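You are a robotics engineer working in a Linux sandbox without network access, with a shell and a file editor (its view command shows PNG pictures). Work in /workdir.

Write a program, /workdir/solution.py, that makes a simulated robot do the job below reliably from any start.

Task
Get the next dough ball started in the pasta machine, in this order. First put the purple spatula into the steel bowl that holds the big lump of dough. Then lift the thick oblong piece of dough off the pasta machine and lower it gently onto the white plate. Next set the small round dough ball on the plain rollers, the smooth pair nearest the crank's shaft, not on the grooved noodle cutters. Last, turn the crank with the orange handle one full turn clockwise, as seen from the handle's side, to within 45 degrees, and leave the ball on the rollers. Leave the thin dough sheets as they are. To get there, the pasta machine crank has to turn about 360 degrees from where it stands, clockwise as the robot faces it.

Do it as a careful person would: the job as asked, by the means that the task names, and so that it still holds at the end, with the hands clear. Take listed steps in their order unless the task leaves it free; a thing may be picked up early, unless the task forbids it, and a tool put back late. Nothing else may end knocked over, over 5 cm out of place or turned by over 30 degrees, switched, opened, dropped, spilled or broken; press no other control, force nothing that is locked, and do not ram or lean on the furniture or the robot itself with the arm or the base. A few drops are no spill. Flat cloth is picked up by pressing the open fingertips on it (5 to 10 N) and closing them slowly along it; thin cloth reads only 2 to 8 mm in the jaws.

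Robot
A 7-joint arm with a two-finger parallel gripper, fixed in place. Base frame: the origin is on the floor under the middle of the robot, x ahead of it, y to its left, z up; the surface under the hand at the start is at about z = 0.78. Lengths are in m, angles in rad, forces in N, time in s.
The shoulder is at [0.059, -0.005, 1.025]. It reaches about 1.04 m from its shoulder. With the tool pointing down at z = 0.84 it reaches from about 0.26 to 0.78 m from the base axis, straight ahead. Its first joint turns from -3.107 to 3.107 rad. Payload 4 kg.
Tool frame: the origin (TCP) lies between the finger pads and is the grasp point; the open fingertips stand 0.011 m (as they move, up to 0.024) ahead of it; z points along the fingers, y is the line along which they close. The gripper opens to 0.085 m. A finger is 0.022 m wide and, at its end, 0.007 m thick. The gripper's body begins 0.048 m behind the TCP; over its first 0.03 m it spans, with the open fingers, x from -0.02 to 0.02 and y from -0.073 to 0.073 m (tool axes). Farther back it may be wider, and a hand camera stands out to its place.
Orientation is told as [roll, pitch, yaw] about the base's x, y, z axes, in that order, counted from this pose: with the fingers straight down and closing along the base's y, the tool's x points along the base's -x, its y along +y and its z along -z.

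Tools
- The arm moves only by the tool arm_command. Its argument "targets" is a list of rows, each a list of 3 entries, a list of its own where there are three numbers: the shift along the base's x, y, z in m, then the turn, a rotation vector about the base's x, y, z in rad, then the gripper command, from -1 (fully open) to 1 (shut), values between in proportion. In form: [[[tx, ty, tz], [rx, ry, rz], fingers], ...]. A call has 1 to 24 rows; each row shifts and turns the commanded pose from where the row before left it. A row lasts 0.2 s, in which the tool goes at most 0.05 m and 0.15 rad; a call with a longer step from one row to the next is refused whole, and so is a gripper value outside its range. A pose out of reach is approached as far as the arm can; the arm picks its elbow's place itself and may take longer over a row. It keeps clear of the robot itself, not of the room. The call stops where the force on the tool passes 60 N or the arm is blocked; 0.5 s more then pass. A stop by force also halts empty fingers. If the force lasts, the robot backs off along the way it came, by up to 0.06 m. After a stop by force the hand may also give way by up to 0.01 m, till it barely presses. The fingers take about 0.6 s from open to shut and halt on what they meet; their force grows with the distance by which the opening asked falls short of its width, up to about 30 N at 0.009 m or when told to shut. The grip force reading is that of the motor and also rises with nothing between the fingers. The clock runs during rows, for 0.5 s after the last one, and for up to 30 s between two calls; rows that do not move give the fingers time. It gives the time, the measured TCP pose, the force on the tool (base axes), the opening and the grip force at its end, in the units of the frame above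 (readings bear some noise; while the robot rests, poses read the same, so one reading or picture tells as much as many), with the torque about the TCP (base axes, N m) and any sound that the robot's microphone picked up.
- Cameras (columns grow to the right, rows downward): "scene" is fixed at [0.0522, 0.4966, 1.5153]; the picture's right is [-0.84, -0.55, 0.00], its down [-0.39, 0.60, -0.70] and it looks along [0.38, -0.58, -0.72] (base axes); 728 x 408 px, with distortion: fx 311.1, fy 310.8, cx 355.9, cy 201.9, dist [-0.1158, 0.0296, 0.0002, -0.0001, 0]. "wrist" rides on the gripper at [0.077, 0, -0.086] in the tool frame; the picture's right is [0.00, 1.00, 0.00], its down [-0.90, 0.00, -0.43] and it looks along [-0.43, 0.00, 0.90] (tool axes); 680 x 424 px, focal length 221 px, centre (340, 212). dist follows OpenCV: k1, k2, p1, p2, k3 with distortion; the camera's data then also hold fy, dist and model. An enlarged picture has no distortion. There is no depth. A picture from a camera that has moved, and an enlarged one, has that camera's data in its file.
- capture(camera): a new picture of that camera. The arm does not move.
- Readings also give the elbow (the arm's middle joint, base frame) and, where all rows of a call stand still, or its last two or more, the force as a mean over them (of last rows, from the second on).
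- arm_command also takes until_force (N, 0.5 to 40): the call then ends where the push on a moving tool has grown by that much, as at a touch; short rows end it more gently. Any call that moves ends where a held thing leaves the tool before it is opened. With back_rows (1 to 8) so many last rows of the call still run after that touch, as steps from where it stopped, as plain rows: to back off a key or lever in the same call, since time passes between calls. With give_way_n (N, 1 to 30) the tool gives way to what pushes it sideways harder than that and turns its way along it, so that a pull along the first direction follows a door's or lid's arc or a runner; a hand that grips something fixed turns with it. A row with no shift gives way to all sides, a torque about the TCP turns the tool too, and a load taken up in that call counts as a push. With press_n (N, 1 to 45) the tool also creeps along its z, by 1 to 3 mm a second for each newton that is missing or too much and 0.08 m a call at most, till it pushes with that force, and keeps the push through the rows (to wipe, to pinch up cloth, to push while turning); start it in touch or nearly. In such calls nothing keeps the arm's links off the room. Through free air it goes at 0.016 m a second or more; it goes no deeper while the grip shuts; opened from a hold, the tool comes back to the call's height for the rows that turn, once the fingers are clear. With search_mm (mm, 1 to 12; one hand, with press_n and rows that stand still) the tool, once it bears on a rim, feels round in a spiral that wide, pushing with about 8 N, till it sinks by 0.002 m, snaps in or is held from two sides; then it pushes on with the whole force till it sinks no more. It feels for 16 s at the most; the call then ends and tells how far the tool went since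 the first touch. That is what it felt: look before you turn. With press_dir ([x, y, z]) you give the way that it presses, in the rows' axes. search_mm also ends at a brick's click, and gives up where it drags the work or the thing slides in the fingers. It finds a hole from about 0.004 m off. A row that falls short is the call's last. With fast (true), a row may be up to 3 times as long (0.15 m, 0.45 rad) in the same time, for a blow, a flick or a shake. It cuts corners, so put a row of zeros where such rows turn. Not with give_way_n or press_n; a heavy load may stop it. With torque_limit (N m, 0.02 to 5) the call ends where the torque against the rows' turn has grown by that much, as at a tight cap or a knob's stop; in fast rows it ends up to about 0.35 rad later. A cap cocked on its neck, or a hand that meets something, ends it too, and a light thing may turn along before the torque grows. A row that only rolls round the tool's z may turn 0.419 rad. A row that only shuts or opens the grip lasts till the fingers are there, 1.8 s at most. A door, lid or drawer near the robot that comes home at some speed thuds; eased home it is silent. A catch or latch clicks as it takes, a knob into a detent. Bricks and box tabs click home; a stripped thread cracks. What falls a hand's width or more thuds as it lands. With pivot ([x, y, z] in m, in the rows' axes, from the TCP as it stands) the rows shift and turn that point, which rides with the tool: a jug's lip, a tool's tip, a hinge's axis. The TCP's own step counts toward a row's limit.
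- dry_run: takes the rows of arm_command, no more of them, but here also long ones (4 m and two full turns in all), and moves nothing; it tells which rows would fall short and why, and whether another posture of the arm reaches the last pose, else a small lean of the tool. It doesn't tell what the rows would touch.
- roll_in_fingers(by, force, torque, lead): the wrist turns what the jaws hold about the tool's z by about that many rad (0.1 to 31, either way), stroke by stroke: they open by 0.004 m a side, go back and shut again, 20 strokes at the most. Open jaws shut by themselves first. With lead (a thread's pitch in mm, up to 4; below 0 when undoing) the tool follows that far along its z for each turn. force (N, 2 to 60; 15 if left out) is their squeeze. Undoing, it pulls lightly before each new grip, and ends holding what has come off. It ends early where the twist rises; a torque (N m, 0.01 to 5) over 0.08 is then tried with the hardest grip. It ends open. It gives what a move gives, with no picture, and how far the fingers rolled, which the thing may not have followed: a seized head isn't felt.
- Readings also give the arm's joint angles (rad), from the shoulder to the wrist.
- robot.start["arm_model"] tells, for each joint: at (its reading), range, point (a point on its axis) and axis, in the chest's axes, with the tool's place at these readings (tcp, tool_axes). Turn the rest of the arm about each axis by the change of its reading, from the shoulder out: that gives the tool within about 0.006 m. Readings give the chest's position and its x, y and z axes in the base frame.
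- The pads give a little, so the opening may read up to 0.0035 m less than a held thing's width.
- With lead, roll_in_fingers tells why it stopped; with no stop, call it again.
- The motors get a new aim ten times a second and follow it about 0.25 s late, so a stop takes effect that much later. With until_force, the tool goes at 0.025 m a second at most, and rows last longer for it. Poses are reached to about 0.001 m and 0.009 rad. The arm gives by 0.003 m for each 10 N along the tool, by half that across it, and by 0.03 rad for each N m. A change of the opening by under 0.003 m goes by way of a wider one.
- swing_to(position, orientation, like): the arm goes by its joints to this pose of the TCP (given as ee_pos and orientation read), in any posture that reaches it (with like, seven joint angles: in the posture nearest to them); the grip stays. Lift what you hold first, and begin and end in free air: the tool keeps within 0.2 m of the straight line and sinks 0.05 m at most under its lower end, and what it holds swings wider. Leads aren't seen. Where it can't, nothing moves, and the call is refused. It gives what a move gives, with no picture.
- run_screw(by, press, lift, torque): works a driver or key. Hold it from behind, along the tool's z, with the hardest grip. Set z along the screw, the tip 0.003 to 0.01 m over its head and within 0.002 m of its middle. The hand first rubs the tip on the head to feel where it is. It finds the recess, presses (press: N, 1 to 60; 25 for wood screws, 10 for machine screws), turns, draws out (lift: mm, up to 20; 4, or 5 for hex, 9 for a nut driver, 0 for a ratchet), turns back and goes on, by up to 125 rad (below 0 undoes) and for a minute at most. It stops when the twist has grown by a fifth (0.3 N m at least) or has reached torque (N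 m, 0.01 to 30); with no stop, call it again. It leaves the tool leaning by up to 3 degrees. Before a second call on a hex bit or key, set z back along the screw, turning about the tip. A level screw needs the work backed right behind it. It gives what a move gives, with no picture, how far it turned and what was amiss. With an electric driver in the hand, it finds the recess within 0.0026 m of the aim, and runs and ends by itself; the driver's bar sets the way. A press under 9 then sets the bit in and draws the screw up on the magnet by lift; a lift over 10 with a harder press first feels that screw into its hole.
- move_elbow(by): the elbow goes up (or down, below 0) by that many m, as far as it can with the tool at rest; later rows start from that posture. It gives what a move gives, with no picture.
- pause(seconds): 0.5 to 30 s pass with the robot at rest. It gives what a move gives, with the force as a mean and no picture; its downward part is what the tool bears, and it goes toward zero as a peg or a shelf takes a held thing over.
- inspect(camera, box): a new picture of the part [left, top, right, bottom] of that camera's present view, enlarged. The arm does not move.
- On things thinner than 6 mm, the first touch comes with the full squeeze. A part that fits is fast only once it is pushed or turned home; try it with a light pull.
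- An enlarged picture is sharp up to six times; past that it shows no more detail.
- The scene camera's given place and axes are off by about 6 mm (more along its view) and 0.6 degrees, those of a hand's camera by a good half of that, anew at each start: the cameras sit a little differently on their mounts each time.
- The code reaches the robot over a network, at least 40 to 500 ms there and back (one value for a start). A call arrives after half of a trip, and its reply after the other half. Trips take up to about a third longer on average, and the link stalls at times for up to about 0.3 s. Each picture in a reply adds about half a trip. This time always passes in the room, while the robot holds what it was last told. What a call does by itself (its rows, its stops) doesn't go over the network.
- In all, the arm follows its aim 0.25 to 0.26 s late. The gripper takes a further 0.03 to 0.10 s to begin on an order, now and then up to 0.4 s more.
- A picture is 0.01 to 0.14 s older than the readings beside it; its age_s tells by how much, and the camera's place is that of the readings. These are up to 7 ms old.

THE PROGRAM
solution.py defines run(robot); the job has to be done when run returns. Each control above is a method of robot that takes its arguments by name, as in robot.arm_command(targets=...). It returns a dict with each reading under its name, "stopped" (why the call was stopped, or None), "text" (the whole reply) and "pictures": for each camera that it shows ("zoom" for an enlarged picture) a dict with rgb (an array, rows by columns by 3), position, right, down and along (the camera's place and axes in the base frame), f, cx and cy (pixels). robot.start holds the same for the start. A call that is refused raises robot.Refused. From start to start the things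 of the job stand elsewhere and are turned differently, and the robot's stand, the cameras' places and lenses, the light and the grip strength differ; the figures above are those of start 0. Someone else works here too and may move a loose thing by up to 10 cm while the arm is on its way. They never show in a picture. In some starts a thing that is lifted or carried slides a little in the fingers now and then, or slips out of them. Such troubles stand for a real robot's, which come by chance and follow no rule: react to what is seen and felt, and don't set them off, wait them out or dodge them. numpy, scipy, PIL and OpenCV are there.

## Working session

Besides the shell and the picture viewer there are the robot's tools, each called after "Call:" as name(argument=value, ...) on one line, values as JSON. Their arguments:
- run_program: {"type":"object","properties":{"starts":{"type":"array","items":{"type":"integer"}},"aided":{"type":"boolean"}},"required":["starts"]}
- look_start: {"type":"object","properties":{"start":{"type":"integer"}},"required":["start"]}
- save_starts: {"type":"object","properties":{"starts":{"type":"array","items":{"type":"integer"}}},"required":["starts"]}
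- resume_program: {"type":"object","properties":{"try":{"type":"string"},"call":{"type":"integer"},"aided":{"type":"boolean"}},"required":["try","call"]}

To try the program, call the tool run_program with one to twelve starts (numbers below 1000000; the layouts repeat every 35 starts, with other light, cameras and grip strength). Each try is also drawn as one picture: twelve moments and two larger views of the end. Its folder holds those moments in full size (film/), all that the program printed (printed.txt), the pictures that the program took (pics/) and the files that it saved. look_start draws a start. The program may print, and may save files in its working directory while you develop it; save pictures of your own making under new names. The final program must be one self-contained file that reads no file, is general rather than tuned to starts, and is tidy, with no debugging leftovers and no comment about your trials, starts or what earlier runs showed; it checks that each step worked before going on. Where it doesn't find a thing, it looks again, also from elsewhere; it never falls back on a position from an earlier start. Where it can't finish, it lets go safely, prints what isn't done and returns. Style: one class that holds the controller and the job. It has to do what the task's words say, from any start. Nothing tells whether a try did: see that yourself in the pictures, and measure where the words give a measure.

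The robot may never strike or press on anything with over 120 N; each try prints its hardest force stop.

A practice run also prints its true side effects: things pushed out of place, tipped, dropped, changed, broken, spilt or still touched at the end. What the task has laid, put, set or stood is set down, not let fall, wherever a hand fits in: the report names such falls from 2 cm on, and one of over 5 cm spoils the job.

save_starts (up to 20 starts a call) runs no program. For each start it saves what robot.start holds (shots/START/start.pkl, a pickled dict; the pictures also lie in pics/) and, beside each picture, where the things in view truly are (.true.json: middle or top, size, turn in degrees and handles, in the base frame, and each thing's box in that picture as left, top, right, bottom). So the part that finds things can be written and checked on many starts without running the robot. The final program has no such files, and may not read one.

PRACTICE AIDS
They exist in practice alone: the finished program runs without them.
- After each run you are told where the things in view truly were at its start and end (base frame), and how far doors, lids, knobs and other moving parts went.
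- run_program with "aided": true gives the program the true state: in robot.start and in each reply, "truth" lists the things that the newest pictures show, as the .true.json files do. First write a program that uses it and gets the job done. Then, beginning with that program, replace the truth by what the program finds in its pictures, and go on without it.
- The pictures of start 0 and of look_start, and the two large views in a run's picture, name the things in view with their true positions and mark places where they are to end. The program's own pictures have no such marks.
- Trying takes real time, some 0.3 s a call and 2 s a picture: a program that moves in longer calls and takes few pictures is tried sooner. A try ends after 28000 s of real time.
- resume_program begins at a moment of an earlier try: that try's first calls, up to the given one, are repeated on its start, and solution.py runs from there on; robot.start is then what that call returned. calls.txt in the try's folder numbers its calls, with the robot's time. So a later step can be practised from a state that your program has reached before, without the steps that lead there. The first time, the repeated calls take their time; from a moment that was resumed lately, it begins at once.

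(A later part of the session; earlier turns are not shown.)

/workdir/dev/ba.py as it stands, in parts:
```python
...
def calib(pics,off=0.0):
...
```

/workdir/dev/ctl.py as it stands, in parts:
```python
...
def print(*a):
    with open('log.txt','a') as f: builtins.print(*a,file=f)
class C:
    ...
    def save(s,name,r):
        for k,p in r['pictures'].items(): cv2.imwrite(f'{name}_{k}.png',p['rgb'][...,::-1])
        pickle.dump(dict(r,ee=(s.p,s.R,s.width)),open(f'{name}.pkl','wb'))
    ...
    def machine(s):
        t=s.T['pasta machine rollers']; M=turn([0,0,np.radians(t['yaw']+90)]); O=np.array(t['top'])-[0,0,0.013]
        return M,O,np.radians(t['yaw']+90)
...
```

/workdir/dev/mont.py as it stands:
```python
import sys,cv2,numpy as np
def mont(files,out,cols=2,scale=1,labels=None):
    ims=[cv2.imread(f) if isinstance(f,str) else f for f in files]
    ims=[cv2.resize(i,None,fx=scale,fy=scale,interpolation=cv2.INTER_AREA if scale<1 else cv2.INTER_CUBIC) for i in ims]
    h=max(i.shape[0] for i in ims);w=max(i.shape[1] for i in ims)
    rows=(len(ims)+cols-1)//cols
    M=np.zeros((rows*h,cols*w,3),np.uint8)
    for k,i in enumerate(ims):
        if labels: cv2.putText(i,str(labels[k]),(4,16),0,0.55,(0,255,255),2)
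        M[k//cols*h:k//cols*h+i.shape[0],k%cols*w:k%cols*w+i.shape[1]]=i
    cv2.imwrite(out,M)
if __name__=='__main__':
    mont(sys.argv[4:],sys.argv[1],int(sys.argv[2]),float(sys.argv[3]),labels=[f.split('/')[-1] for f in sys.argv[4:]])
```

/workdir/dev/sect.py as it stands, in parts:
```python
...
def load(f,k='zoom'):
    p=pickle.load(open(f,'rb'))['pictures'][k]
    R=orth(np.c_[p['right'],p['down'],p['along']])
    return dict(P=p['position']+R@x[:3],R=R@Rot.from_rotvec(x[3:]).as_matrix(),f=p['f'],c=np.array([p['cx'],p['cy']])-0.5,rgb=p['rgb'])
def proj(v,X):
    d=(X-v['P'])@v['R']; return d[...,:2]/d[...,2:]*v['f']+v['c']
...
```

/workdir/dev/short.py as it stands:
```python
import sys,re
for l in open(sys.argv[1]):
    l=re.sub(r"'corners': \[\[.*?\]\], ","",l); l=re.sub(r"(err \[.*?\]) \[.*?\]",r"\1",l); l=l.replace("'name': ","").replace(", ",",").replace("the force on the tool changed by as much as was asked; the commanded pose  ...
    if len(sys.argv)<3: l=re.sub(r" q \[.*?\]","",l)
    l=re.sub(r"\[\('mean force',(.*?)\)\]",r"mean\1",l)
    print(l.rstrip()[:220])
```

Call:
run_program(starts=[35,70,105,140,175], aided=true)

```text
start 35: the program ran to its end; ended at 57 s after 23 calls; force stops 0; side effects: dough piece is still touched; picture: runs/008_start35/film.png
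truly, at the start (base frame, m): purple spatula middle [0.599, -0.142, 0.784], turned 69.0 degrees; floury dough bowl middle [0.646, 0.18, 0.827], turned 153.0 degrees; flattened dough piece middle [0.532, -0.397, 0.901]; side plate middle [0.329, 0.061, 0.79], turned -25.0 degrees; dough ball middle [0.864, 0.057, 0.795]; pasta machine rollers top [0.566, -0.384, 0.893], turned -93.0 degrees; pasta machine crank middle [0.503, -0.345, 0.871], turned to -0.0 degrees (shut 0.0, open 360.0); dough lump middle [0.657, 0.166, 0.827]
truly, at the end (base frame, m): purple spatula middle [0.599, -0.142, 0.784], turned 69.0 degrees; floury dough bowl middle [0.646, 0.18, 0.827], turned 153.0 degrees; flattened dough piece middle [0.496, -0.044, 0.829]; side plate middle [0.329, 0.061, 0.79], turned -25.0 degrees; dough ball middle [0.864, 0.057, 0.795]; pasta machine rollers top [0.566, -0.384, 0.893], turned -93.0 degrees; pasta machine crank middle [0.503, -0.345, 0.871], turned to -0.3 degrees (shut 0.0, open 360.0); dough sheet middle [0.676, -0.135, 0.782]; dough lump middle [0.657, 0.166, 0.827]; dough sheet middle [0.74, -0.136, 0.782]; dough sheet middle [0.804, -0.126, 0.782]; plain roller middle [0.566, -0.398, 0.88], turned to -0.3 degrees (shut 0.0, open 360.0); thickness dial middle [0.668, -0.386, 0.88], turned to 45.0 degrees (shut 0.0, open 270.0); right wide noodle roller middle [0.562, -0.467, 0.887], turned to 0.0 degrees (shut 0.0, open 360.0)
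truly, parts that move: pasta machine crank turns from 0 (shut) to 360 (open) degrees: -0 at the start, -0.3 to -0 on the way, -0.3 at the end; plain roller turns from 0 (shut) to 360 (open) degrees: -0 at the start, -0.3 to -0 on the way, -0.3 at the end; thickness dial turns from 0 (shut) to 270 (open) degrees: 45 at the start, 45 to 45 on the way, 45 at the end; right wide noodle roller turns from 0 (shut) to 360 (open) degrees: 0 at the start, 0 to 0 on the way, 0 at the end; right fine noodle roller turns from 0 (shut) to 360 (open) degrees: 0 at the start, 0 to 0 on the way, 0 at the end; left wide noodle roller turns from 0 (shut) to 360 (open) degrees: 0 at the start, 0 to 0 on the way, 0 at the end; left fine noodle roller turns from 0 (shut) to 360 (open) degrees: 0 at the start, 0 to 0 on the way, 0 at the end

start 70: the program ran to its end; ended at 43 s after 22 calls; force stops 0; side effects: dough piece is still touched; picture: runs/008_start70/film.png
truly, at the start (base frame, m): purple spatula middle [0.599, -0.142, 0.784], turned 69.0 degrees; floury dough bowl middle [0.646, 0.18, 0.827], turned 153.0 degrees; flattened dough piece middle [0.532, -0.397, 0.901]; side plate middle [0.329, 0.061, 0.79], turned -25.0 degrees; dough ball middle [0.864, 0.057, 0.795]; pasta machine rollers top [0.566, -0.384, 0.893], turned -93.0 degrees; pasta machine crank middle [0.503, -0.345, 0.871], turned to -0.0 degrees (shut 0.0, open 360.0); plain roller middle [0.566, -0.398, 0.88], turned to -0.0 degrees (shut 0.0, open 360.0)
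truly, at the end (base frame, m): purple spatula middle [0.599, -0.142, 0.784], turned 69.0 degrees; floury dough bowl middle [0.646, 0.18, 0.827], turned 153.0 degrees; flattened dough piece middle [0.502, -0.043, 0.832]; side plate middle [0.329, 0.061, 0.79], turned -25.0 degrees; dough ball middle [0.864, 0.057, 0.795]; pasta machine crank middle [0.503, -0.345, 0.871], turned to -0.3 degrees (shut 0.0, open 360.0); dough sheet middle [0.676, -0.135, 0.782]; dough lump middle [0.657, 0.166, 0.827]; dough sheet middle [0.74, -0.136, 0.782]; dough sheet middle [0.804, -0.126, 0.782]; plain roller middle [0.566, -0.398, 0.88], turned to -0.3 degrees (shut 0.0, open 360.0); thickness dial middle [0.668, -0.386, 0.88], turned to 45.0 degrees (shut 0.0, open 270.0)
truly, parts that move: pasta machine crank turns from 0 (shut) to 360 (open) degrees: -0 at the start, -0.3 to -0 on the way, -0.3 at the end; plain roller turns from 0 (shut) to 360 (open) degrees: -0 at the start, -0.3 to -0 on the way, -0.3 at the end; left wide noodle roller turns from 0 (shut) to 360 (open) degrees: 0 at the start, 0 to 0 on the way, 0 at the end; right wide noodle roller turns from 0 (shut) to 360 (open) degrees: 0 at the start, 0 to 0 on the way, 0 at the end; thickness dial turns from 0 (shut) to 270 (open) degrees: 45 at the start, 45 to 45 on the way, 45 at the end; left fine noodle roller turns from 0 (shut) to 360 (open) degrees: 0 at the start, 0 to 0 on the way, 0 at the end; right fine noodle roller turns from 0 (shut) to 360 (open) degrees: 0 at the start, 0 to 0 on the way, 0 at the end

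start 105: the program ran to its end; ended at 39 s after 18 calls; force stops 0; side effects: none; picture: runs/008_start105/film.png
truly, at the start (base frame, m): purple spatula middle [0.599, -0.142, 0.784], turned 69.0 degrees; floury dough bowl middle [0.646, 0.18, 0.827], turned 153.0 degrees; flattened dough piece middle [0.532, -0.397, 0.901]; side plate middle [0.329, 0.061, 0.79], turned -25.0 degrees; dough ball middle [0.864, 0.057, 0.795]; pasta machine rollers top [0.566, -0.384, 0.893], turned -93.0 degrees; pasta machine crank middle [0.503, -0.345, 0.871], turned to -0.0 degrees (shut 0.0, open 360.0); plain roller middle [0.566, -0.398, 0.88], turned to -0.0 degrees (shut 0.0, open 360.0); left wide noodle roller middle [0.563, -0.45, 0.887], turned to 0.0 degrees (shut 0.0, open 360.0)
truly, at the end (base frame, m): purple spatula middle [0.599, -0.142, 0.784], turned 69.0 degrees; floury dough bowl middle [0.646, 0.18, 0.827], turned 153.0 degrees; flattened dough piece middle [0.464, -0.046, 0.786]; side plate middle [0.329, 0.061, 0.79], turned -25.0 degrees; dough ball middle [0.864, 0.057, 0.795]; pasta machine crank middle [0.503, -0.345, 0.871], turned to -0.3 degrees (shut 0.0, open 360.0); dough sheet middle [0.676, -0.135, 0.782]; dough sheet middle [0.74, -0.136, 0.782]; dough lump middle [0.657, 0.166, 0.827]; dough sheet middle [0.804, -0.126, 0.782]; plain roller middle [0.566, -0.398, 0.88], turned to -0.3 degrees (shut 0.0, open 360.0); thickness dial middle [0.668, -0.386, 0.88], turned to 45.0 degrees (shut 0.0, open 270.0)
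truly, parts that move: pasta machine crank turns from 0 (shut) to 360 (open) degrees: -0 at the start, -0.3 to -0 on the way, -0.3 at the end; plain roller turns from 0 (shut) to 360 (open) degrees: -0 at the start, -0.3 to -0 on the way, -0.3 at the end; left wide noodle roller turns from 0 (shut) to 360 (open) degrees: 0 at the start, 0 to 0 on the way, 0 at the end; right wide noodle roller turns from 0 (shut) to 360 (open) degrees: 0 at the start, 0 to 0 on the way, 0 at the end; thickness dial turns from 0 (shut) to 270 (open) degrees: 45 at the start, 45 to 45 on the way, 45 at the end; left fine noodle roller turns from 0 (shut) to 360 (open) degrees: 0 at the start, 0 to 0 on the way, 0 at the end; right fine noodle roller turns from 0 (shut) to 360 (open) degrees: 0 at the start, 0 to 0 on the way, 0 at the end

start 140: the program ran to its end; ended at 52 s after 22 calls; force stops 0; side effects: dough piece is still touched; picture: runs/008_start140/film.png
truly, at the start (base frame, m): purple spatula middle [0.599, -0.142, 0.784], turned 69.0 degrees; floury dough bowl middle [0.646, 0.18, 0.827], turned 153.0 degrees; flattened dough piece middle [0.532, -0.397, 0.901]; side plate middle [0.329, 0.061, 0.79], turned -25.0 degrees; dough ball middle [0.864, 0.057, 0.795]; pasta machine rollers top [0.566, -0.384, 0.893], turned -93.0 degrees; pasta machine crank middle [0.503, -0.345, 0.871], turned to -0.0 degrees (shut 0.0, open 360.0); plain roller middle [0.566, -0.398, 0.88], turned to -0.0 degrees (shut 0.0, open 360.0); left wide noodle roller middle [0.563, -0.45, 0.887], turned to 0.0 degrees (shut 0.0, open 360.0); right wide noodle roller middle [0.562, -0.467, 0.887], turned to 0.0 degrees (shut 0.0, open 360.0); left fine noodle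 roller middle [0.561, -0.485, 0.887], turned to 0.0 degrees (shut 0.0, open 360.0)
truly, at the end (base frame, m): purple spatula middle [0.599, -0.142, 0.784], turned 69.0 degrees; floury dough bowl middle [0.646, 0.18, 0.827], turned 153.0 degrees; flattened dough piece middle [0.505, -0.051, 0.83]; side plate middle [0.329, 0.061, 0.79], turned -25.0 degrees; dough ball middle [0.864, 0.057, 0.795]; pasta machine rollers top [0.566, -0.384, 0.893], turned -93.0 degrees; pasta machine crank middle [0.503, -0.345, 0.871], turned to -0.3 degrees (shut 0.0, open 360.0); dough sheet middle [0.676, -0.135, 0.782]; dough sheet middle [0.74, -0.136, 0.782]; dough lump middle [0.657, 0.166, 0.827]; dough sheet middle [0.804, -0.126, 0.782]; plain roller middle [0.566, -0.398, 0.88], turned to -0.3 degrees (shut 0.0, open 360.0); thickness dial middle [0.668, -0.386, 0.88], turned to 45.0 degrees (shut 0.0, open 270.0); right wide noodle roller middle [0.562, -0.467, 0.887], turned to 0.0 degrees (shut 0.0, open 360.0)
truly, parts that move: pasta machine crank turns from 0 (shut) to 360 (open) degrees: -0 at the start, -0.3 to -0 on the way, -0.3 at the end; plain roller turns from 0 (shut) to 360 (open) degrees: -0 at the start, -0.3 to -0 on the way, -0.3 at the end; left wide noodle roller turns from 0 (shut) to 360 (open) degrees: 0 at the start, 0 to 0 on the way, 0 at the end; right wide noodle roller turns from 0 (shut) to 360 (open) degrees: 0 at the start, 0 to 0 on the way, 0 at the end; left fine noodle roller turns from 0 (shut) to 360 (open) degrees: 0 at the start, 0 to 0 on the way, 0 at the end; thickness dial turns from 0 (shut) to 270 (open) degrees: 45 at the start, 45 to 45 on the way, 45 at the end; right fine noodle roller turns from 0 (shut) to 360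 (open) degrees: 0 at the start, 0 to 0 on the way, 0 at the end

start 175: the program ran to its end; ended at 49 s after 23 calls; force stops 0; side effects: dough piece is still touched; picture: runs/008_start175/film.png
truly, at the start (base frame, m): purple spatula middle [0.599, -0.142, 0.784], turned 69.0 degrees; floury dough bowl middle [0.646, 0.18, 0.827], turned 153.0 degrees; flattened dough piece middle [0.532, -0.397, 0.901]; side plate middle [0.329, 0.061, 0.79], turned -25.0 degrees; dough ball middle [0.864, 0.057, 0.795]; pasta machine rollers top [0.566, -0.384, 0.893], turned -93.0 degrees; pasta machine crank middle [0.503, -0.345, 0.871], turned to -0.0 degrees (shut 0.0, open 360.0); dough lump middle [0.657, 0.166, 0.827]
truly, at the end (base frame, m): purple spatula middle [0.599, -0.142, 0.784], turned 69.0 degrees; floury dough bowl middle [0.646, 0.18, 0.827], turned 153.0 degrees; flattened dough piece middle [0.504, -0.046, 0.826]; side plate middle [0.329, 0.061, 0.79], turned -25.0 degrees; dough ball middle [0.864, 0.057, 0.795]; pasta machine crank middle [0.503, -0.345, 0.871], turned to -0.3 degrees (shut 0.0, open 360.0); dough sheet middle [0.676, -0.135, 0.782]; dough sheet middle [0.74, -0.136, 0.782]; dough lump middle [0.657, 0.166, 0.827]; dough sheet middle [0.804, -0.126, 0.782]; plain roller middle [0.566, -0.398, 0.88], turned to -0.3 degrees (shut 0.0, open 360.0); thickness dial middle [0.668, -0.386, 0.88], turned to 45.0 degrees (shut 0.0, open 270.0)
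truly, parts that move: pasta machine crank turns from 0 (shut) to 360 (open) degrees: -0 at the start, -0.3 to -0 on the way, -0.3 at the end; plain roller turns from 0 (shut) to 360 (open) degrees: -0 at the start, -0.3 to -0 on the way, -0.3 at the end; left wide noodle roller turns from 0 (shut) to 360 (open) degrees: 0 at the start, 0 to 0 on the way, 0 at the end; thickness dial turns from 0 (shut) to 270 (open) degrees: 45 at the start, 45 to 45 on the way, 45 at the end; right wide noodle roller turns from 0 (shut) to 360 (open) degrees: 0 at the start, 0 to 0 on the way, 0 at the end; left fine noodle roller turns from 0 (shut) to 360 (open) degrees: 0 at the start, 0 to 0 on the way, 0 at the end; right fine noodle roller turns from 0 (shut) to 360 (open) degrees: 0 at the start, 0 to 0 on the way, 0 at the end
```

```bash
cd /workdir; for d in runs/008*; do echo $d; python dev/short.py $d/log.txt | grep -E "^V|off|left" | sed 's/mv.*left.*/LEFT/; s/ t .*//; s/off//' | tr '\n' ';' | sed 's/  */ /g'; echo; done; python dev/mont.py dev/a.png 5 0.55 runs/008*/l2_zoom.png runs/008*/l3s_zoom.png
```

```text
runs/008_start105
V (30,42,14,-22,5.5); [ 3.8 -9.5 23.1] ff 0.1; [ 2.6 -8.2 21.8] ff 0.8; [ 4.2 -7.2 21.3] ff 2.5; [ 4.1 -6.7 22.9] ff 0.8; [ 3.2 -6.9 24.4] ff 0.4; [ 3.5 -6.1 25.6] ff 0.5; [ 3.3 -6.2 25.8] ff 1.0; [ 3.6 -6.3 26. ] ff 0.9; [ 3.6 -5.8 26.3] ff 0.6; [ 3.3 -5.9 27.5] ff 0.9;LEFT; [-33. -4.3 74.1] ff 0.0;
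runs/008_start140
V (22,44,6,-20,5.5); [ 1.4 -5.4 24.7] ff 0.8; [ 2. -4.6 20.8] ff 0.4; [ 2.5 -4.6 20.2] ff 5.4; [ 1.9 -5.5 22.1] ff 3.7; [ 2. -5.2 23.1] ff 3.0; [ 2.7 -3.8 23.4] ff 2.8; [ 2.2 -4.1 24.2] ff 2.7; [ 2. -4.1 24.2] ff 2.8; [ 2.4 -3.3 24.3] ff 2.7; [ 1.8 -4.4 25.1] ff 2.8; [ 2.6 -3.6 25. ] ff 2.8; [ 2.5 -3.4 25.1] ff 2.6; [ 2.8 -3.1 26.1] ff 2.9; [ 3.2 -3.3 26.4] ff 2.7; [ 2.9 -3.8 27.2] ff 2.2;
runs/008_start175
V (22,44,10,-20,5.5); [-0.4 -5.2 25. ] ff 0.4; [-0.1 -4.4 21.9] ff 0.4; [ 1.2 -4.1 22.3] ff 4.3; [ 1.1 -4.9 23.1] ff 2.1; [ 1.1 -5. 23.2] ff 1.3; [ 0.7 -4.2 23.9] ff 1.8; [ 0.6 -4.5 24. ] ff 2.0; [ 0.9 -4.4 24. ] ff 1.5; [ 1.1 -4. 24.5] ff 1.6; [ 1.2 -4.2 24.3] ff 1.8; [ 1.4 -4.5 25. ] ff 1.6; [ 1. -4. 25.3] ff 1.5; [ 1.6 -3.7 25.8] ff 1.6; [ 1.9 -3.4 25.6] ff 1.5; [ 2.1 -4.3 26.7] ff 1.1;
runs/008_start35
V (14,44,14,-20,5.5); [-0.3 -5.3 23.9] ff 0.1; [ 0.8 -6.2 19.3] ff 0.4; [ 1.6 -6.9 17.3] ff 26.7; [ 2.6 -6.4 17.4] ff 2.3; [ 2.2 -7.2 19.4] ff 1.3; [ 2. -5.4 23.3] ff 0.4; [ 2.4 -5.2 24.3] ff 0.8; [ 2.2 -5.6 24. ] ff 0.7; [ 1.4 -4.6 25.2] ff 1.0; [ 1.4 -4.7 25.4] ff 0.8; [ 1.5 -5. 26.5] ff 0.7; [ 0.6 -3.7 28.7] ff 0.5; [ 0.7 -3.6 29.6] ff 0.3; [-0.7 -4.1 30.4] ff 0.5; [-0.7 -3.7 32.3] ff 0.9;
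runs/008_start70
V (22,44,14,-20,5.5); [-0.2 -7.4 21.5] ff 0.0; [-0.6 -5.4 19.7] ff 0.4; [-0.8 -4.6 19.5] ff 3.7; [-0.2 -5.1 20.7] ff 1.3; [ 0.2 -4.9 21.3] ff 1.2; [-0.1 -4.4 20.9] ff 1.7; [-0.1 -3.7 21.6] ff 0.9; [ 0.4 -3.6 21.3] ff 1.0; [-0.2 -4. 21.7] ff 0.9; [ 0. -3.8 22. ] ff 1.6; [-0.2 -4.5 22.5] ff 1.2; [ 0.3 -3.9 22.1] ff 1.3; [ 0.8 -4.1 22. ] ff 0.5; [ 1.3 -4.5 22.6] ff 0.7; [ 1.4 -4.2 23.9] ff 0.8;
```

View /workdir/dev/a.png

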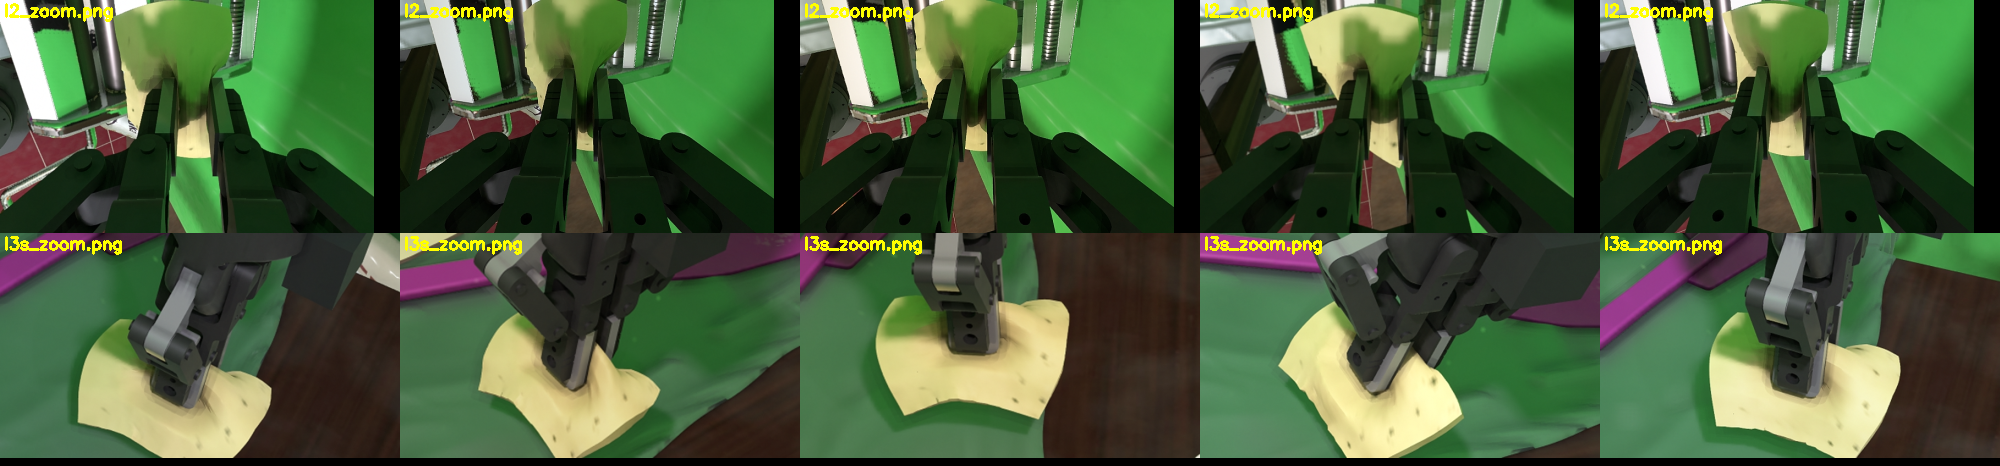

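```bash
cd /workdir; cat > dev/t2.py <<'E'
import sys; sys.path.insert(0,'dev')
from ba import *
import sect
from sect import load,proj
from mont import mont
ps=[pickle.load(open(f'runs/006_start2/w{n}.pkl','rb'))['pictures']['wrist'] for n in range(4)]+[pickle.load(open('shots/2/start.pkl','rb'))['pictures']['wrist']]
x,g,inl=calib(ps,0.5); sect.x[:]=x
V=[load(f'runs/006_start2/bowl{i}.pkl') for i in range(4)]
c=np.array([0.628,0.122])
# radial profile by photo-consistency
r=np.arange(0.04,0.135,0.001); z=np.arange(0.89,0.775,-0.001); th=np.radians(np.arange(-70,70,0.5)-13)
S=np.zeros((len(z),len(r)))
G=[cv2.cvtColor(v['rgb'],cv2.COLOR_RGB2GRAY).astype(np.float32) for v in V]; G=[np.clip(cv2.GaussianBlur(g,(0,0),1)-cv2.GaussianBlur(g,(0,0),5),-8,8) for g in G]
for i,zz in enumerate(z):
    X=np.stack([c[0]+r[:,None]*np.cos(th),c[1]+r[:,None]*np.sin(th),np.full((len(r),len(th)),zz)],-1)
    s=[]
    for v,g in zip(V,G):
        uv=proj(v,X).astype(np.float32); a=cv2.remap(g,uv[...,0],uv[...,1],1); a-=a.mean(1,keepdims=True); s.append(a/(np.linalg.norm(a,axis=1,keepdims=True)+1e-6))
    S[i]=sum((s[a]*s[b]).sum(1) for a,b in ((1,2),(1,3),(2,3)))/3
for i in range(0,len(z),5): print(round(z[i],3),round(r[S[i].argmax()],3),round(S[i].max(),2),end=' | ')
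# lump height map
u=np.arange(-0.11,0.11,0.001); U,Vv=np.meshgrid(u,u,indexing='ij'); best=np.full(U.shape,-9.);H=np.zeros(U.shape)
for zz in z.tolist()+[0.892,0.894,0.896]:
    X=np.stack([c[0]-U,c[1]-Vv,np.full_like(U,zz)],-1); s=[]
    for v,g in zip(V,G):
        uv=proj(v,X).astype(np.float32); a=cv2.remap(g,uv[...,0],uv[...,1],1); s.append(a/np.sqrt(cv2.GaussianBlur(a*a,(0,0),3)+0.3))
    sc=cv2.GaussianBlur(sum(s[a]*s[b] for a,b in ((1,2),(1,3),(2,3),(0,3))),(0,0),3); m=sc>best; best[m]=sc[m]; H[m]=zz
print(); print(np.round((H[10::15,10::15]-0.78)*1000).astype(int))
mont([v['rgb'][...,::-1].copy() for v in V]+[cv2.resize(cv2.applyColorMap(np.clip((H-0.775)*2100,0,255).astype(np.uint8),cv2.COLORMAP_JET),(424,424))],'dev/a.png',3,0.7)
E
python dev/t2.py
```

```text
1020 708 610 x [-0.22 -0.32  2.06 -0.01 -5.34 -0.27] sd [0.69 0.4  0.43 0.61 0.64 0.38] med 0.1617045047349882
0.89 0.112 0.27 | 0.885 0.117 0.36 | 0.88 0.118 0.79 | 0.875 0.116 0.49 | 0.87 0.12 0.53 | 0.865 0.127 0.62 | 0.86 0.129 0.66 | 0.855 0.113 0.64 | 0.85 0.112 0.53 | 0.845 0.111 0.65 | 0.84 0.069 0.73 | 0.835 0.069 0.77 | 0.83 0.107 0.8 | 0.825 0.105 0.88 | 0.82 0.104 0.85 | 0.815 0.102 0.89 | 0.81 0.101 0.82 | 0.805 0.097 0.8 | 0.8 0.095 0.78 | 0.795 0.089 0.68 | 0.79 0.087 0.54 | 0.785 0.084 0.45 | 0.78 0.125 0.21 | 
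[[ 28  69  26  18  53  42  34  27  32  45  49  23  48  41]
 [ 70  94  63  33  19  14  12  10  14  19  22  59  86  -4]
 [ 93  75  26  42  46  54  51  51   6   4  10  22  47  86]
 [ 94  39  -4  52  57  61  61  60  55  29  51  18  21  44]
 [ 63 108  50  64  70  68  67  68  70  77  47   8  16  36]
 [ 48   8  58  67  74  75  71  71  90  83  75  61   9  37]
 [ 53  47  63  68  74  79  80  88 100  90  84  60  36  20]
 [ 41  50  65  71  75  85  95  99 102  97  92  31  38  21]
 [ 40  53  66  75  82  94 104 107 112 101  85  61  49  25]
 [ 59  51  62  77  84  97 104 108 107  96  78  66  76  37]
 [ 94  58  59  46  82  92  96  97 100  95  76  57  20  47]
 [ 94  77  56   4  81  85  25  87  80 104  65  79  40  77]
 [103  93  77  64  61  68  67  81  75  72  58  45  71  89]
 [106 109  93  95  40  47  53  59  58  54  55  97  92  32]]
```

View /workdir/dev/a.png

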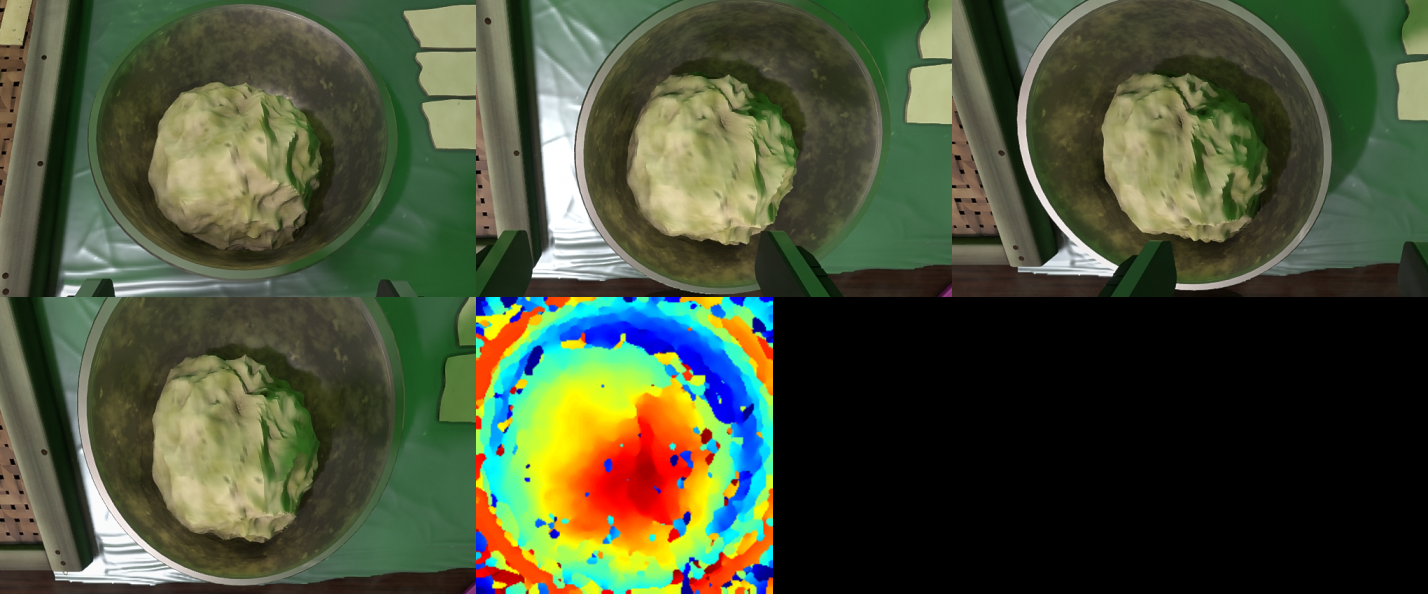

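```bash
cd /workdir; cat >> dev/t2.py <<'E'
np.save('dev/H.npy',H)
E
python dev/t2.py >/dev/null; cat > dev/t3.py <<'E'
import sys; sys.path.insert(0,'dev')
from sect import *
from mont import mont
c=np.array([0.599,-0.142]); a=np.radians(69); e=np.array([np.cos(a),np.sin(a)]); n=np.array([-e[1],e[0]])
ims=[]
for v in (load('runs/002_start0/m1.pkl','wrist'),load('runs/002_start0/b1.pkl','wrist'),load('runs/003_start0/v2z.pkl'),load('runs/002_start0/m1z.pkl')):
    s=0.0004
    U,Wv=np.meshgrid(np.arange(-0.15,0.15,s),np.arange(0.05,-0.05,-s))
    X=np.concatenate([c+U[...,None]*e+Wv[...,None]*n,np.full(U.shape+(1,),0.785)],-1)
    uv=proj(v,X).astype(np.float32); o=cv2.remap(v['rgb'],uv[...,0],uv[...,1],cv2.INTER_CUBIC)[...,::-1].copy()
    m=(o[...,2].astype(int)>o[...,1]+25)&(o[...,0].astype(int)>o[...,1]+20)
    if len(ims)<2:
        print([(int(U[0,j]*1000),int(Wv[m[:,j],j].min()*1000),int(Wv[m[:,j],j].max()*1000)) for j in range(0,750,25) if m[:,j].any()], U[m].min(),U[m].max(),U[m].mean(),Wv[m].mean(),m.sum()*s*s)
    for t in range(-15,15):
        for r in range(-4,5): cv2.circle(o,(int((t/100+0.15)/s),int((0.05-r/100)/s)),1,(0,255,255) if t and r else (0,0,255),-1)
    ims.append(o)
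mont(ims,'dev/a.png',2)
E
python dev/t3.py
```

```text
[(-129, -18, 10), (-119, -23, 24), (-109, -26, 47), (-99, -27, 27), (-89, -27, 28), (-79, -27, 29), (-69, -27, 29), (-59, -27, 28), (-49, -23, 26), (-39, -8, 25), (-29, -8, 24), (-19, -7, 21), (-9, -7, 9), (0, -7, 9), (10, -7, 8), (20, -7, 8), (30, -7, 9), (40, -7, 8), (50, -33, 8), (60, -30, 8), (70, -26, 9), (80, -22, 9), (90, -8, 10), (100, -8, 10), (110, -8, 10), (120, -9, 10), (130, -37, 8), (140, -49, -48)] -0.1331999999999995 0.14040000000000832 -0.031801755439728456 0.0009440003100117317 0.008257760000000001
[(-119, 14, 20), (-109, -22, 24), (-99, -26, 26), (-89, -27, 28), (-79, -27, 29), (-69, -27, 30), (-59, -27, 29), (-49, -26, 28), (-39, -9, 26), (-29, -8, 25), (-19, -7, 23), (-9, -7, 9), (0, -7, 9), (10, -7, 9), (20, -7, 9), (30, -39, 9), (40, -8, 9), (50, -8, 9), (60, -8, 9), (70, -8, 10), (80, -8, 10), (90, -8, 10), (100, -9, 10), (110, -8, 10), (120, -8, 10), (130, -6, 8)] -0.1291999999999994 0.14120000000000835 -0.02162077911121054 0.00191173728724219 0.00758608
```

View /workdir/dev/a.png

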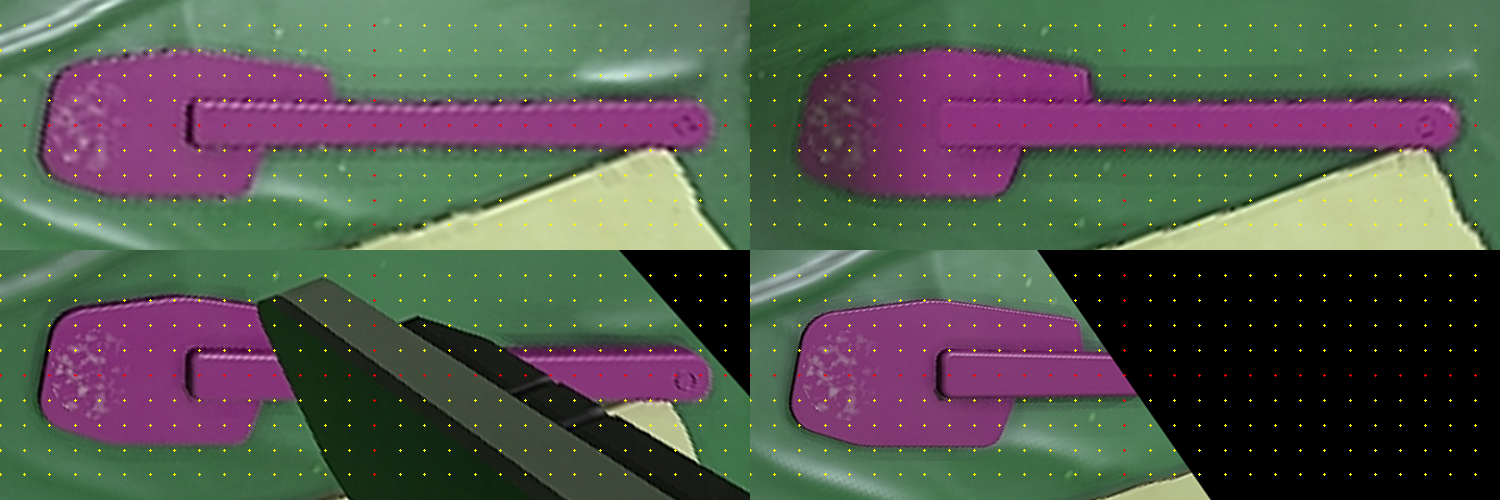

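```bash
cd /workdir; cat > dev/t4.py <<'E'
import numpy as np,cv2
from scipy.optimize import linprog
from scipy.ndimage import median_filter,map_coordinates
H=np.load('dev/H.npy')[::-1,::-1]-0.78
u=np.arange(-0.109,0.1105,0.001); X,Y=np.meshgrid(u,u,indexing='ij')
H=median_filter(H,11)
H[np.hypot(X+0.017,Y-0.003)>0.083]=0
def h(x,y):
    r=np.hypot(x,y); b=np.interp(r,[0,0.07,0.087,0.095,0.101,0.107,0.113,0.118,0.126,0.127],[.003,.003,.01,.02,.03,.05,.075,.095,.095,0])
    return np.maximum(b,map_coordinates(H,[(x+0.109)*1000,(y+0.109)*1000],order=0))
P=[(a,b) for a in np.arange(-125,-40,8) for b in (-27,-14,0,14,28) if a>-115 or abs(b)<20]+[(-132,-14),(-128,15),(-122,23),(-120,-24),(-35,25),(-20,22)]+[(a,b) for a in np.arange(-40,134,4) for b in (-8,8)]
P=np.array(P)/1000
res=[]
for th in np.radians(np.arange(0,360,15)):
  e=np.array([np.cos(th),np.sin(th)]);n=np.array([-e[1],e[0]])
  for d in np.arange(-0.08,0.081,0.01):
    for s in np.arange(0.02,0.08,0.01):
      for pit in np.radians([0,5,10,15,20,25,30]):
        q=(s+P[:,:1]*np.cos(pit))*e+(d+P[:,1:])*n
        if np.hypot(*q[P[:,0]<-0.04].T).max()>0.114: continue
        z=(h(*q.T)-P[:,0]*np.sin(pit)).max()
        res.append((z-0.018*np.sin(pit),z,np.degrees(th),d,s,np.degrees(pit),np.hypot(s,d)))
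res=np.array(sorted(res)); np.set_printoptions(suppress=True,precision=3)
print(res[:12])
for th in range(0,360,15):
    r=res[(abs(res[:,2]-th)<1)&(res[:,6]<0.075)]; print(r[0])
E
python dev/t4.py
```

```text
[[  0.082   0.087 120.     -0.06    0.05   15.      0.078]
 [  0.083   0.086 135.     -0.05    0.05   10.      0.071]
 [  0.084   0.087 120.     -0.06    0.05   10.      0.078]
 [  0.084   0.087 135.     -0.06    0.05   10.      0.078]
 [  0.084   0.087 150.     -0.06    0.05   10.      0.078]
 [  0.084   0.089 135.     -0.06    0.05   15.      0.078]
 [  0.084   0.087 165.     -0.05    0.04   10.      0.064]
 [  0.084   0.087 135.     -0.05    0.04   10.      0.064]
 [  0.084   0.087 150.     -0.05    0.04   10.      0.064]
 [  0.084   0.088 165.     -0.06    0.05   10.      0.078]
 [  0.085   0.088 150.     -0.05    0.05   10.      0.071]
 [  0.085   0.088 270.      0.05    0.04   10.      0.064]]
[0.098 0.098 0.    0.05  0.04  0.    0.064]
[ 0.102  0.102 15.    -0.05   0.04   0.     0.064]
[ 0.101  0.101 30.    -0.05   0.04   0.     0.064]
[ 0.1    0.1   45.    -0.05   0.05   0.     0.071]
[ 0.097  0.097 60.    -0.05   0.04   0.     0.064]
[ 0.095  0.095 75.    -0.05   0.04   0.     0.064]
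[ 0.095  0.095 90.    -0.05   0.04   0.     0.064]
[  0.094   0.095 105.     -0.05    0.04    5.      0.064]
[  0.089   0.091 120.     -0.05    0.04    5.      0.064]
[  0.083   0.086 135.     -0.05    0.05   10.      0.071]
[  0.084   0.087 150.     -0.05    0.04   10.      0.064]
[  0.084   0.087 165.     -0.05    0.04   10.      0.064]
[  0.093   0.095 180.     -0.05    0.04    5.      0.064]
[  0.096   0.102 195.     -0.04    0.03   20.      0.05 ]
[  0.095   0.097 210.      0.04    0.03    5.      0.05 ]
[  0.095   0.095 225.      0.05    0.04    0.      0.064]
[  0.088   0.089 240.      0.05    0.04    5.      0.064]
[  0.085   0.089 255.      0.05    0.04   10.      0.064]
[  0.085   0.088 270.      0.05    0.04   10.      0.064]
[  0.085   0.088 285.      0.05    0.04   10.      0.064]
[  0.085   0.089 300.      0.05    0.04   10.      0.064]
[  0.088   0.089 315.      0.05    0.04    5.      0.064]
[  0.09    0.091 330.      0.05    0.04    5.      0.064]
[  0.095   0.095 345.      0.05    0.04    0.      0.064]
```

```bash
cd /workdir; mkdir -p src; cat > src/00_head.py <<'E'
"""Start the next dough ball in the pasta machine.

The spatula goes into the bowl, the oblong piece of dough onto the plate and the
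ball onto the plain rollers; then the crank is turned once. Units are m, rad and N.
"""
import itertools
from types import SimpleNamespace

import cv2
import numpy as np
from scipy import ndimage
from scipy.optimize import least_squares
from scipy.spatial.transform import Rotation

UP = np.array([0.0, 0.0, 1.0])
TOOL_DOWN = np.diag([-1.0, 1.0, -1.0])

# The arm and its hand.
OPEN = 0.085
HAND_LENGTH = 0.31
WRIST_REACH = (0.275, 0.712)
CAMERA_AT = np.array([0.077, 0.0, -0.086])


def turn(vector):
    return Rotation.from_rotvec(vector).as_matrix()


def turn_vector(matrix):
    return Rotation.from_matrix(matrix).as_rotvec()


def unit(vector):
    return np.asarray(vector, float) / max(np.linalg.norm(vector), 1e-9)


def wrap(angle):
    return (angle + np.pi) % (2 * np.pi) - np.pi


def heading(angle):
    return np.array([np.cos(angle), np.sin(angle), 0.0])


def bearing(vector):
    return np.arctan2(vector[1], vector[0])


def flat_distance(a, b):
    return np.hypot(a[0] - b[0], a[1] - b[1])


def tool_axes(spin, lean=0.0, toward=0.0):
    """Tool axes with the camera on the side `spin` and the fingers leaning `toward`."""
    return turn(-lean * heading(toward + np.pi / 2)) @ turn((spin + np.pi) * UP) @ TOOL_DOWN


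def tip_ahead(width):
    """How far the fingertips stand ahead of the TCP at an opening."""
    return 0.011 + 0.94 * (np.sqrt(0.0571 ** 2 - (width / 2 - 0.0049) ** 2) - 0.043)


E
cat > src/10_motion.py <<'E'
class PastaJob:
    """The arm's controller, the perception and the four steps of the job."""

    def __init__(self, robot):
        self.robot = robot
        self.arm = robot.start["arm_model"]
        self.chest = np.array(robot.start["chest position"])
        self.shoulder = self.chest + self.arm["point"][1]
        self.mount_error = np.zeros(6)
        self.table = 0.78
        self.lost = False
        self.read(robot.start)
        self.aim, self.aim_axes, self.opening = self.pos, self.axes, OPEN

    # ---- Moving ----

    def read(self, reply):
        self.pos = np.array(reply["ee_pos"])
        self.axes = Rotation.from_euler("xyz", reply["orientation"]).as_matrix() @ TOOL_DOWN
        self.width = reply["width"]
        self.joints = np.array(reply["joint angles"])

    def azimuth(self, point):
        return bearing(point - self.shoulder)

    def tool_pose(self, joints):
        pos, axes = np.array(self.arm["tcp"]), np.array(self.arm["tool_axes"]).T
        for i in reversed(range(7)):
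            step = turn(unit(self.arm["axis"][i]) * (joints[i] - self.arm["at"][i]))
            pos = step @ (pos - self.arm["point"][i]) + self.arm["point"][i]
            axes = step @ axes
        return pos + self.chest, axes

    def posture(self, pos, axes):
        """Joint angles, with the elbow up, that bring the tool to a pose."""
        azimuth = self.azimuth(pos)
        low, high = np.array(self.arm["range"]).T
        guess = [-azimuth, 0.5, 0, 1.3, 0, 1.3, wrap(self.spin_and_tilt(axes)[0] - azimuth)]

        def miss(joints):
            p, r = self.tool_pose(joints)
            return np.r_[10 * (p - pos), 3 * turn_vector(r @ axes.T), 0.03 * joints[2]]

        guess = np.clip(guess, low + 0.06, high - 0.06)
        return least_squares(miss, guess, bounds=(low + 0.05, high - 0.05)).x

    @staticmethod
    def spin_and_tilt(axes):
        normal = np.cross(-UP, axes[:, 2])
        tilt = unit(normal) * np.arccos(np.clip(-axes[2, 2], -1, 1))
        return bearing(turn(-tilt) @ axes[:, 0]), tilt

    def in_reach(self, pos, axes):
        distance = np.linalg.norm(pos - HAND_LENGTH * axes[:, 2] - self.shoulder)
        return WRIST_REACH[0] <= distance <= WRIST_REACH[1]

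    def upright(self, pos, spin):
        """The most nearly vertical tool axes with which the arm reaches a point."""
        for lean in sorted(np.arange(-0.6, 0.9, 0.03), key=abs):
            axes = tool_axes(spin, lean, self.azimuth(pos))
            if self.in_reach(pos, axes):
                return axes
        raise RuntimeError("a place that the job needs is out of reach")

    def outward(self, pos, spin):
        """Of a spin and its opposite, the one that keeps the last joint near its middle."""
        return spin if abs(wrap(spin - self.azimuth(pos))) <= np.pi / 2 else spin + np.pi

    def swing(self, pos, axes):
        """Go to a pose in free air by the joints, ending with the elbow up."""
        angles = Rotation.from_matrix(axes @ TOOL_DOWN).as_euler("xyz")
        try:
            self.read(self.robot.swing_to(position=pos.tolist(), orientation=angles.tolist(),
                                          like=self.posture(pos, axes).tolist()))
        except self.robot.Refused:
            return False
        self.aim, self.aim_axes = self.pos, self.axes
        return True

    def follow(self, poses, **options):
        """Run through poses, one a row. False if the arm was stopped on the way."""
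        fingers = float(np.clip(1 - 2 * self.opening / OPEN, -1, 1))
        for first in range(0, len(poses), 24):
            rows = []
            for pos, axes in poses[first:first + 24]:
                rows.append([(pos - self.aim).tolist(),
                             turn_vector(axes @ self.aim_axes.T).tolist(), fingers])
                self.aim, self.aim_axes = pos, axes
            reply = self.robot.arm_command(targets=rows, **options)
            self.read(reply)
            if reply["stopped"]:
                self.lost |= "left the tool" in reply["stopped"]
                self.aim, self.aim_axes = self.pos, self.axes
                return False
        return True

    def move(self, pos, axes=None, step=0.04, **options):
        """Go straight to a pose, spinning the way round that the last joint allows."""
        axes = self.aim_axes if axes is None else axes
        (spin0, tilt0), (spin1, tilt1) = self.spin_and_tilt(self.aim_axes), self.spin_and_tilt(axes)
        spin = wrap(spin1 - spin0)
        if abs(spin) > 0.3:
            here, there = self.azimuth(self.aim), self.azimuth(pos)
            spin = wrap(there - here) + wrap(spin1 - there) - wrap(spin0 - here)
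        count = int(1 + max(np.linalg.norm(pos - self.aim) / step,
                            (abs(spin) + np.linalg.norm(tilt1 - tilt0)) / (0.07 + 1.5 * step)))
        poses = [(self.aim + u * (pos - self.aim),
                  turn(tilt0 + u * (tilt1 - tilt0)) @ tool_axes(spin0 + u * spin))
                 for u in np.arange(1, count + 1) / count]
        return self.follow(poses, **options)

    def shift(self, offset, step=0.02, **options):
        return self.move(self.aim + offset, step=step, **options)

    def settle(self, pos, axes):
        """Take out what the measured pose still lacks of a pose just gone to."""
        for _ in range(2):
            if 0.0008 < np.linalg.norm(pos - self.pos) < 0.01:
                self.move(self.aim + pos - self.pos, axes @ self.axes.T @ self.aim_axes)

    def grip(self, opening):
        self.opening = opening
        return self.follow([(self.aim, self.aim_axes)] * 2)

E
cat > src/20_views.py <<'E'
    # ---- Pictures ----

    def view(self, picture, on_hand=True):
        """A picture with its camera; the hand camera's mount error is taken out."""
        u, _, vt = np.linalg.svd(np.c_[picture["right"], picture["down"], picture["along"]])
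        axes, pos = u @ vt, np.array(picture["position"], float)
        if on_hand:
            pos, axes = pos + axes @ self.mount_error[:3], axes @ turn(self.mount_error[3:])
        return SimpleNamespace(
            rgb=picture["rgb"], pos=pos, axes=axes, on_hand=on_hand,
            focal=np.array([picture["f"], picture.get("fy", picture["f"])]),
            centre=np.array([picture["cx"], picture["cy"]]) - 0.5,
            dist=np.array(picture.get("dist", np.zeros(5)), float))

    @staticmethod
    def slopes(view, points):
        local = (points - view.pos) @ view.axes
        return local[..., :2] / np.maximum(local[..., 2:], 1e-3)

    def project(self, view, points):
        slopes = np.clip(self.slopes(view, points), -3, 3)
        r2 = (slopes ** 2).sum(-1, keepdims=True)
        return slopes * (1 + view.dist[0] * r2 + view.dist[1] * r2 ** 2) * view.focal + view.centre

    def photo(self):
        return self.robot.capture(camera="wrist")["pictures"]["wrist"]

    def close_up(self, point, radius):
        """An enlarged hand camera picture of what lies within a radius of a point."""
        frame = self.view(self.robot.start["pictures"]["wrist"])
        height, width = frame.rgb.shape[:2]
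        frame.pos, frame.axes = self.pos + self.axes @ CAMERA_AT, self.axes @ self.camera_axes
        pixels = self.project(frame, point + radius * np.r_[frame.axes.T, -frame.axes.T])
        low = np.clip(pixels.min(0), 0, [width - 40, height - 40])
        high = np.clip(pixels.max(0), low + 40, [width, height])
        reply = self.robot.inspect(camera="wrist", box=[int(v) for v in (*low, *high)])
        return self.view(reply["pictures"]["zoom"])

E
cat > dev/collect.py <<'E'

import pickle
def run(robot):
    j=PastaJob(robot); out={}; T={}
    w=j.view(robot.start['pictures']['wrist']); j.camera_axes=j.axes.T@w.axes
    class R:
        def __getattr__(s,n):
            f=getattr(robot,n)
            if n in('start','Refused'): return f
            def g(**k):
                r=f(**k)
                for t in r.get('truth') or []: T[t['name']]=t
                if r.get('stopped'): print(n,r['stopped'])
                s.last=r
                return r
            return g
    j.robot=R()
    for t in robot.start['truth']: T[t['name']]=t
    def keep(n):
        p=list(j.robot.last['pictures'].values())[0]; out[n]=dict(p,truth=dict(T),q=j.joints,ee=j.pos,eeR=j.axes)
    C=lambda n: np.array(T[n]['centre'])
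    out['s0']=dict(robot.start['pictures']['wrist'],truth=dict(T)); out['scene']=robot.start['pictures']['scene']
    az=j.azimuth(C('purple spatula'))
    for i,(da,r,z,spin,lean) in enumerate(((0.1,0.36,1.16,0,0.1),(-0.15,0.42,1.13,1.5,0.0),(0.15,0.5,1.08,0,0.55),(0.55,0.42,1.13,-1.5,0.0),(0.3,0.32,1.12,-0.2,-0.15))):
        p=j.shoulder*[1,1,0]+r*heading(az+da)+z*UP; A=tool_axes(az+da+spin,lean,az+da)
        if i==0:
            if not j.swing(p,A): print('refused'); j.move(p,A)
        else: j.move(p,A)
        j.photo(); keep(f's{i+1}')
    t=T['pasta machine rollers']; yaw=np.radians(t['yaw']+90); O=np.array(t['top']); h=np.array(T['pasta machine crank']['handles'][0])
    for i,s in enumerate((-0.06,0.06)):
        p=h+0.16*UP+s*heading(yaw+np.pi/2)-0.03*heading(yaw); j.move(p,tool_axes(yaw)); j.close_up(h,0.07); keep(f'h{i}')
    p=O+0.13*UP-0.06*heading(yaw); j.move(p,j.upright(p,yaw)); j.close_up(O,0.09); keep('m0')
    p=O+0.12*UP-0.06*heading(yaw)+0.07*heading(yaw+np.pi/2); j.move(p,j.upright(p,yaw)); j.close_up(O,0.09); keep('m1')
    s=C('purple spatula'); p=s+0.19*UP; j.move(p,j.upright(p,j.outward(p,np.radians(T['purple spatula']['yaw'])))); j.close_up(s,0.17); keep('sp')
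    for i,s in enumerate((-0.06,0,0.06)):
        b=C('floury dough bowl'); a=j.azimuth(b); p=b+0.22*UP-0.06*heading(a)+s*heading(a+np.pi/2); j.move(p,j.upright(p,a)); j.close_up(b+0.03*UP,0.14); keep(f'b{i}')
    if 'dough ball' in T:
        b=C('dough ball'); a=j.azimuth(b); A=tool_axes(a,0.55,a); j.move(b-0.2*A[:,2],A); j.close_up(b,0.07); keep('ba')
    pickle.dump(out,open('data.pkl','wb'))
E
cat src/*.py dev/collect.py > solution.py
```

```text
(no output)
```

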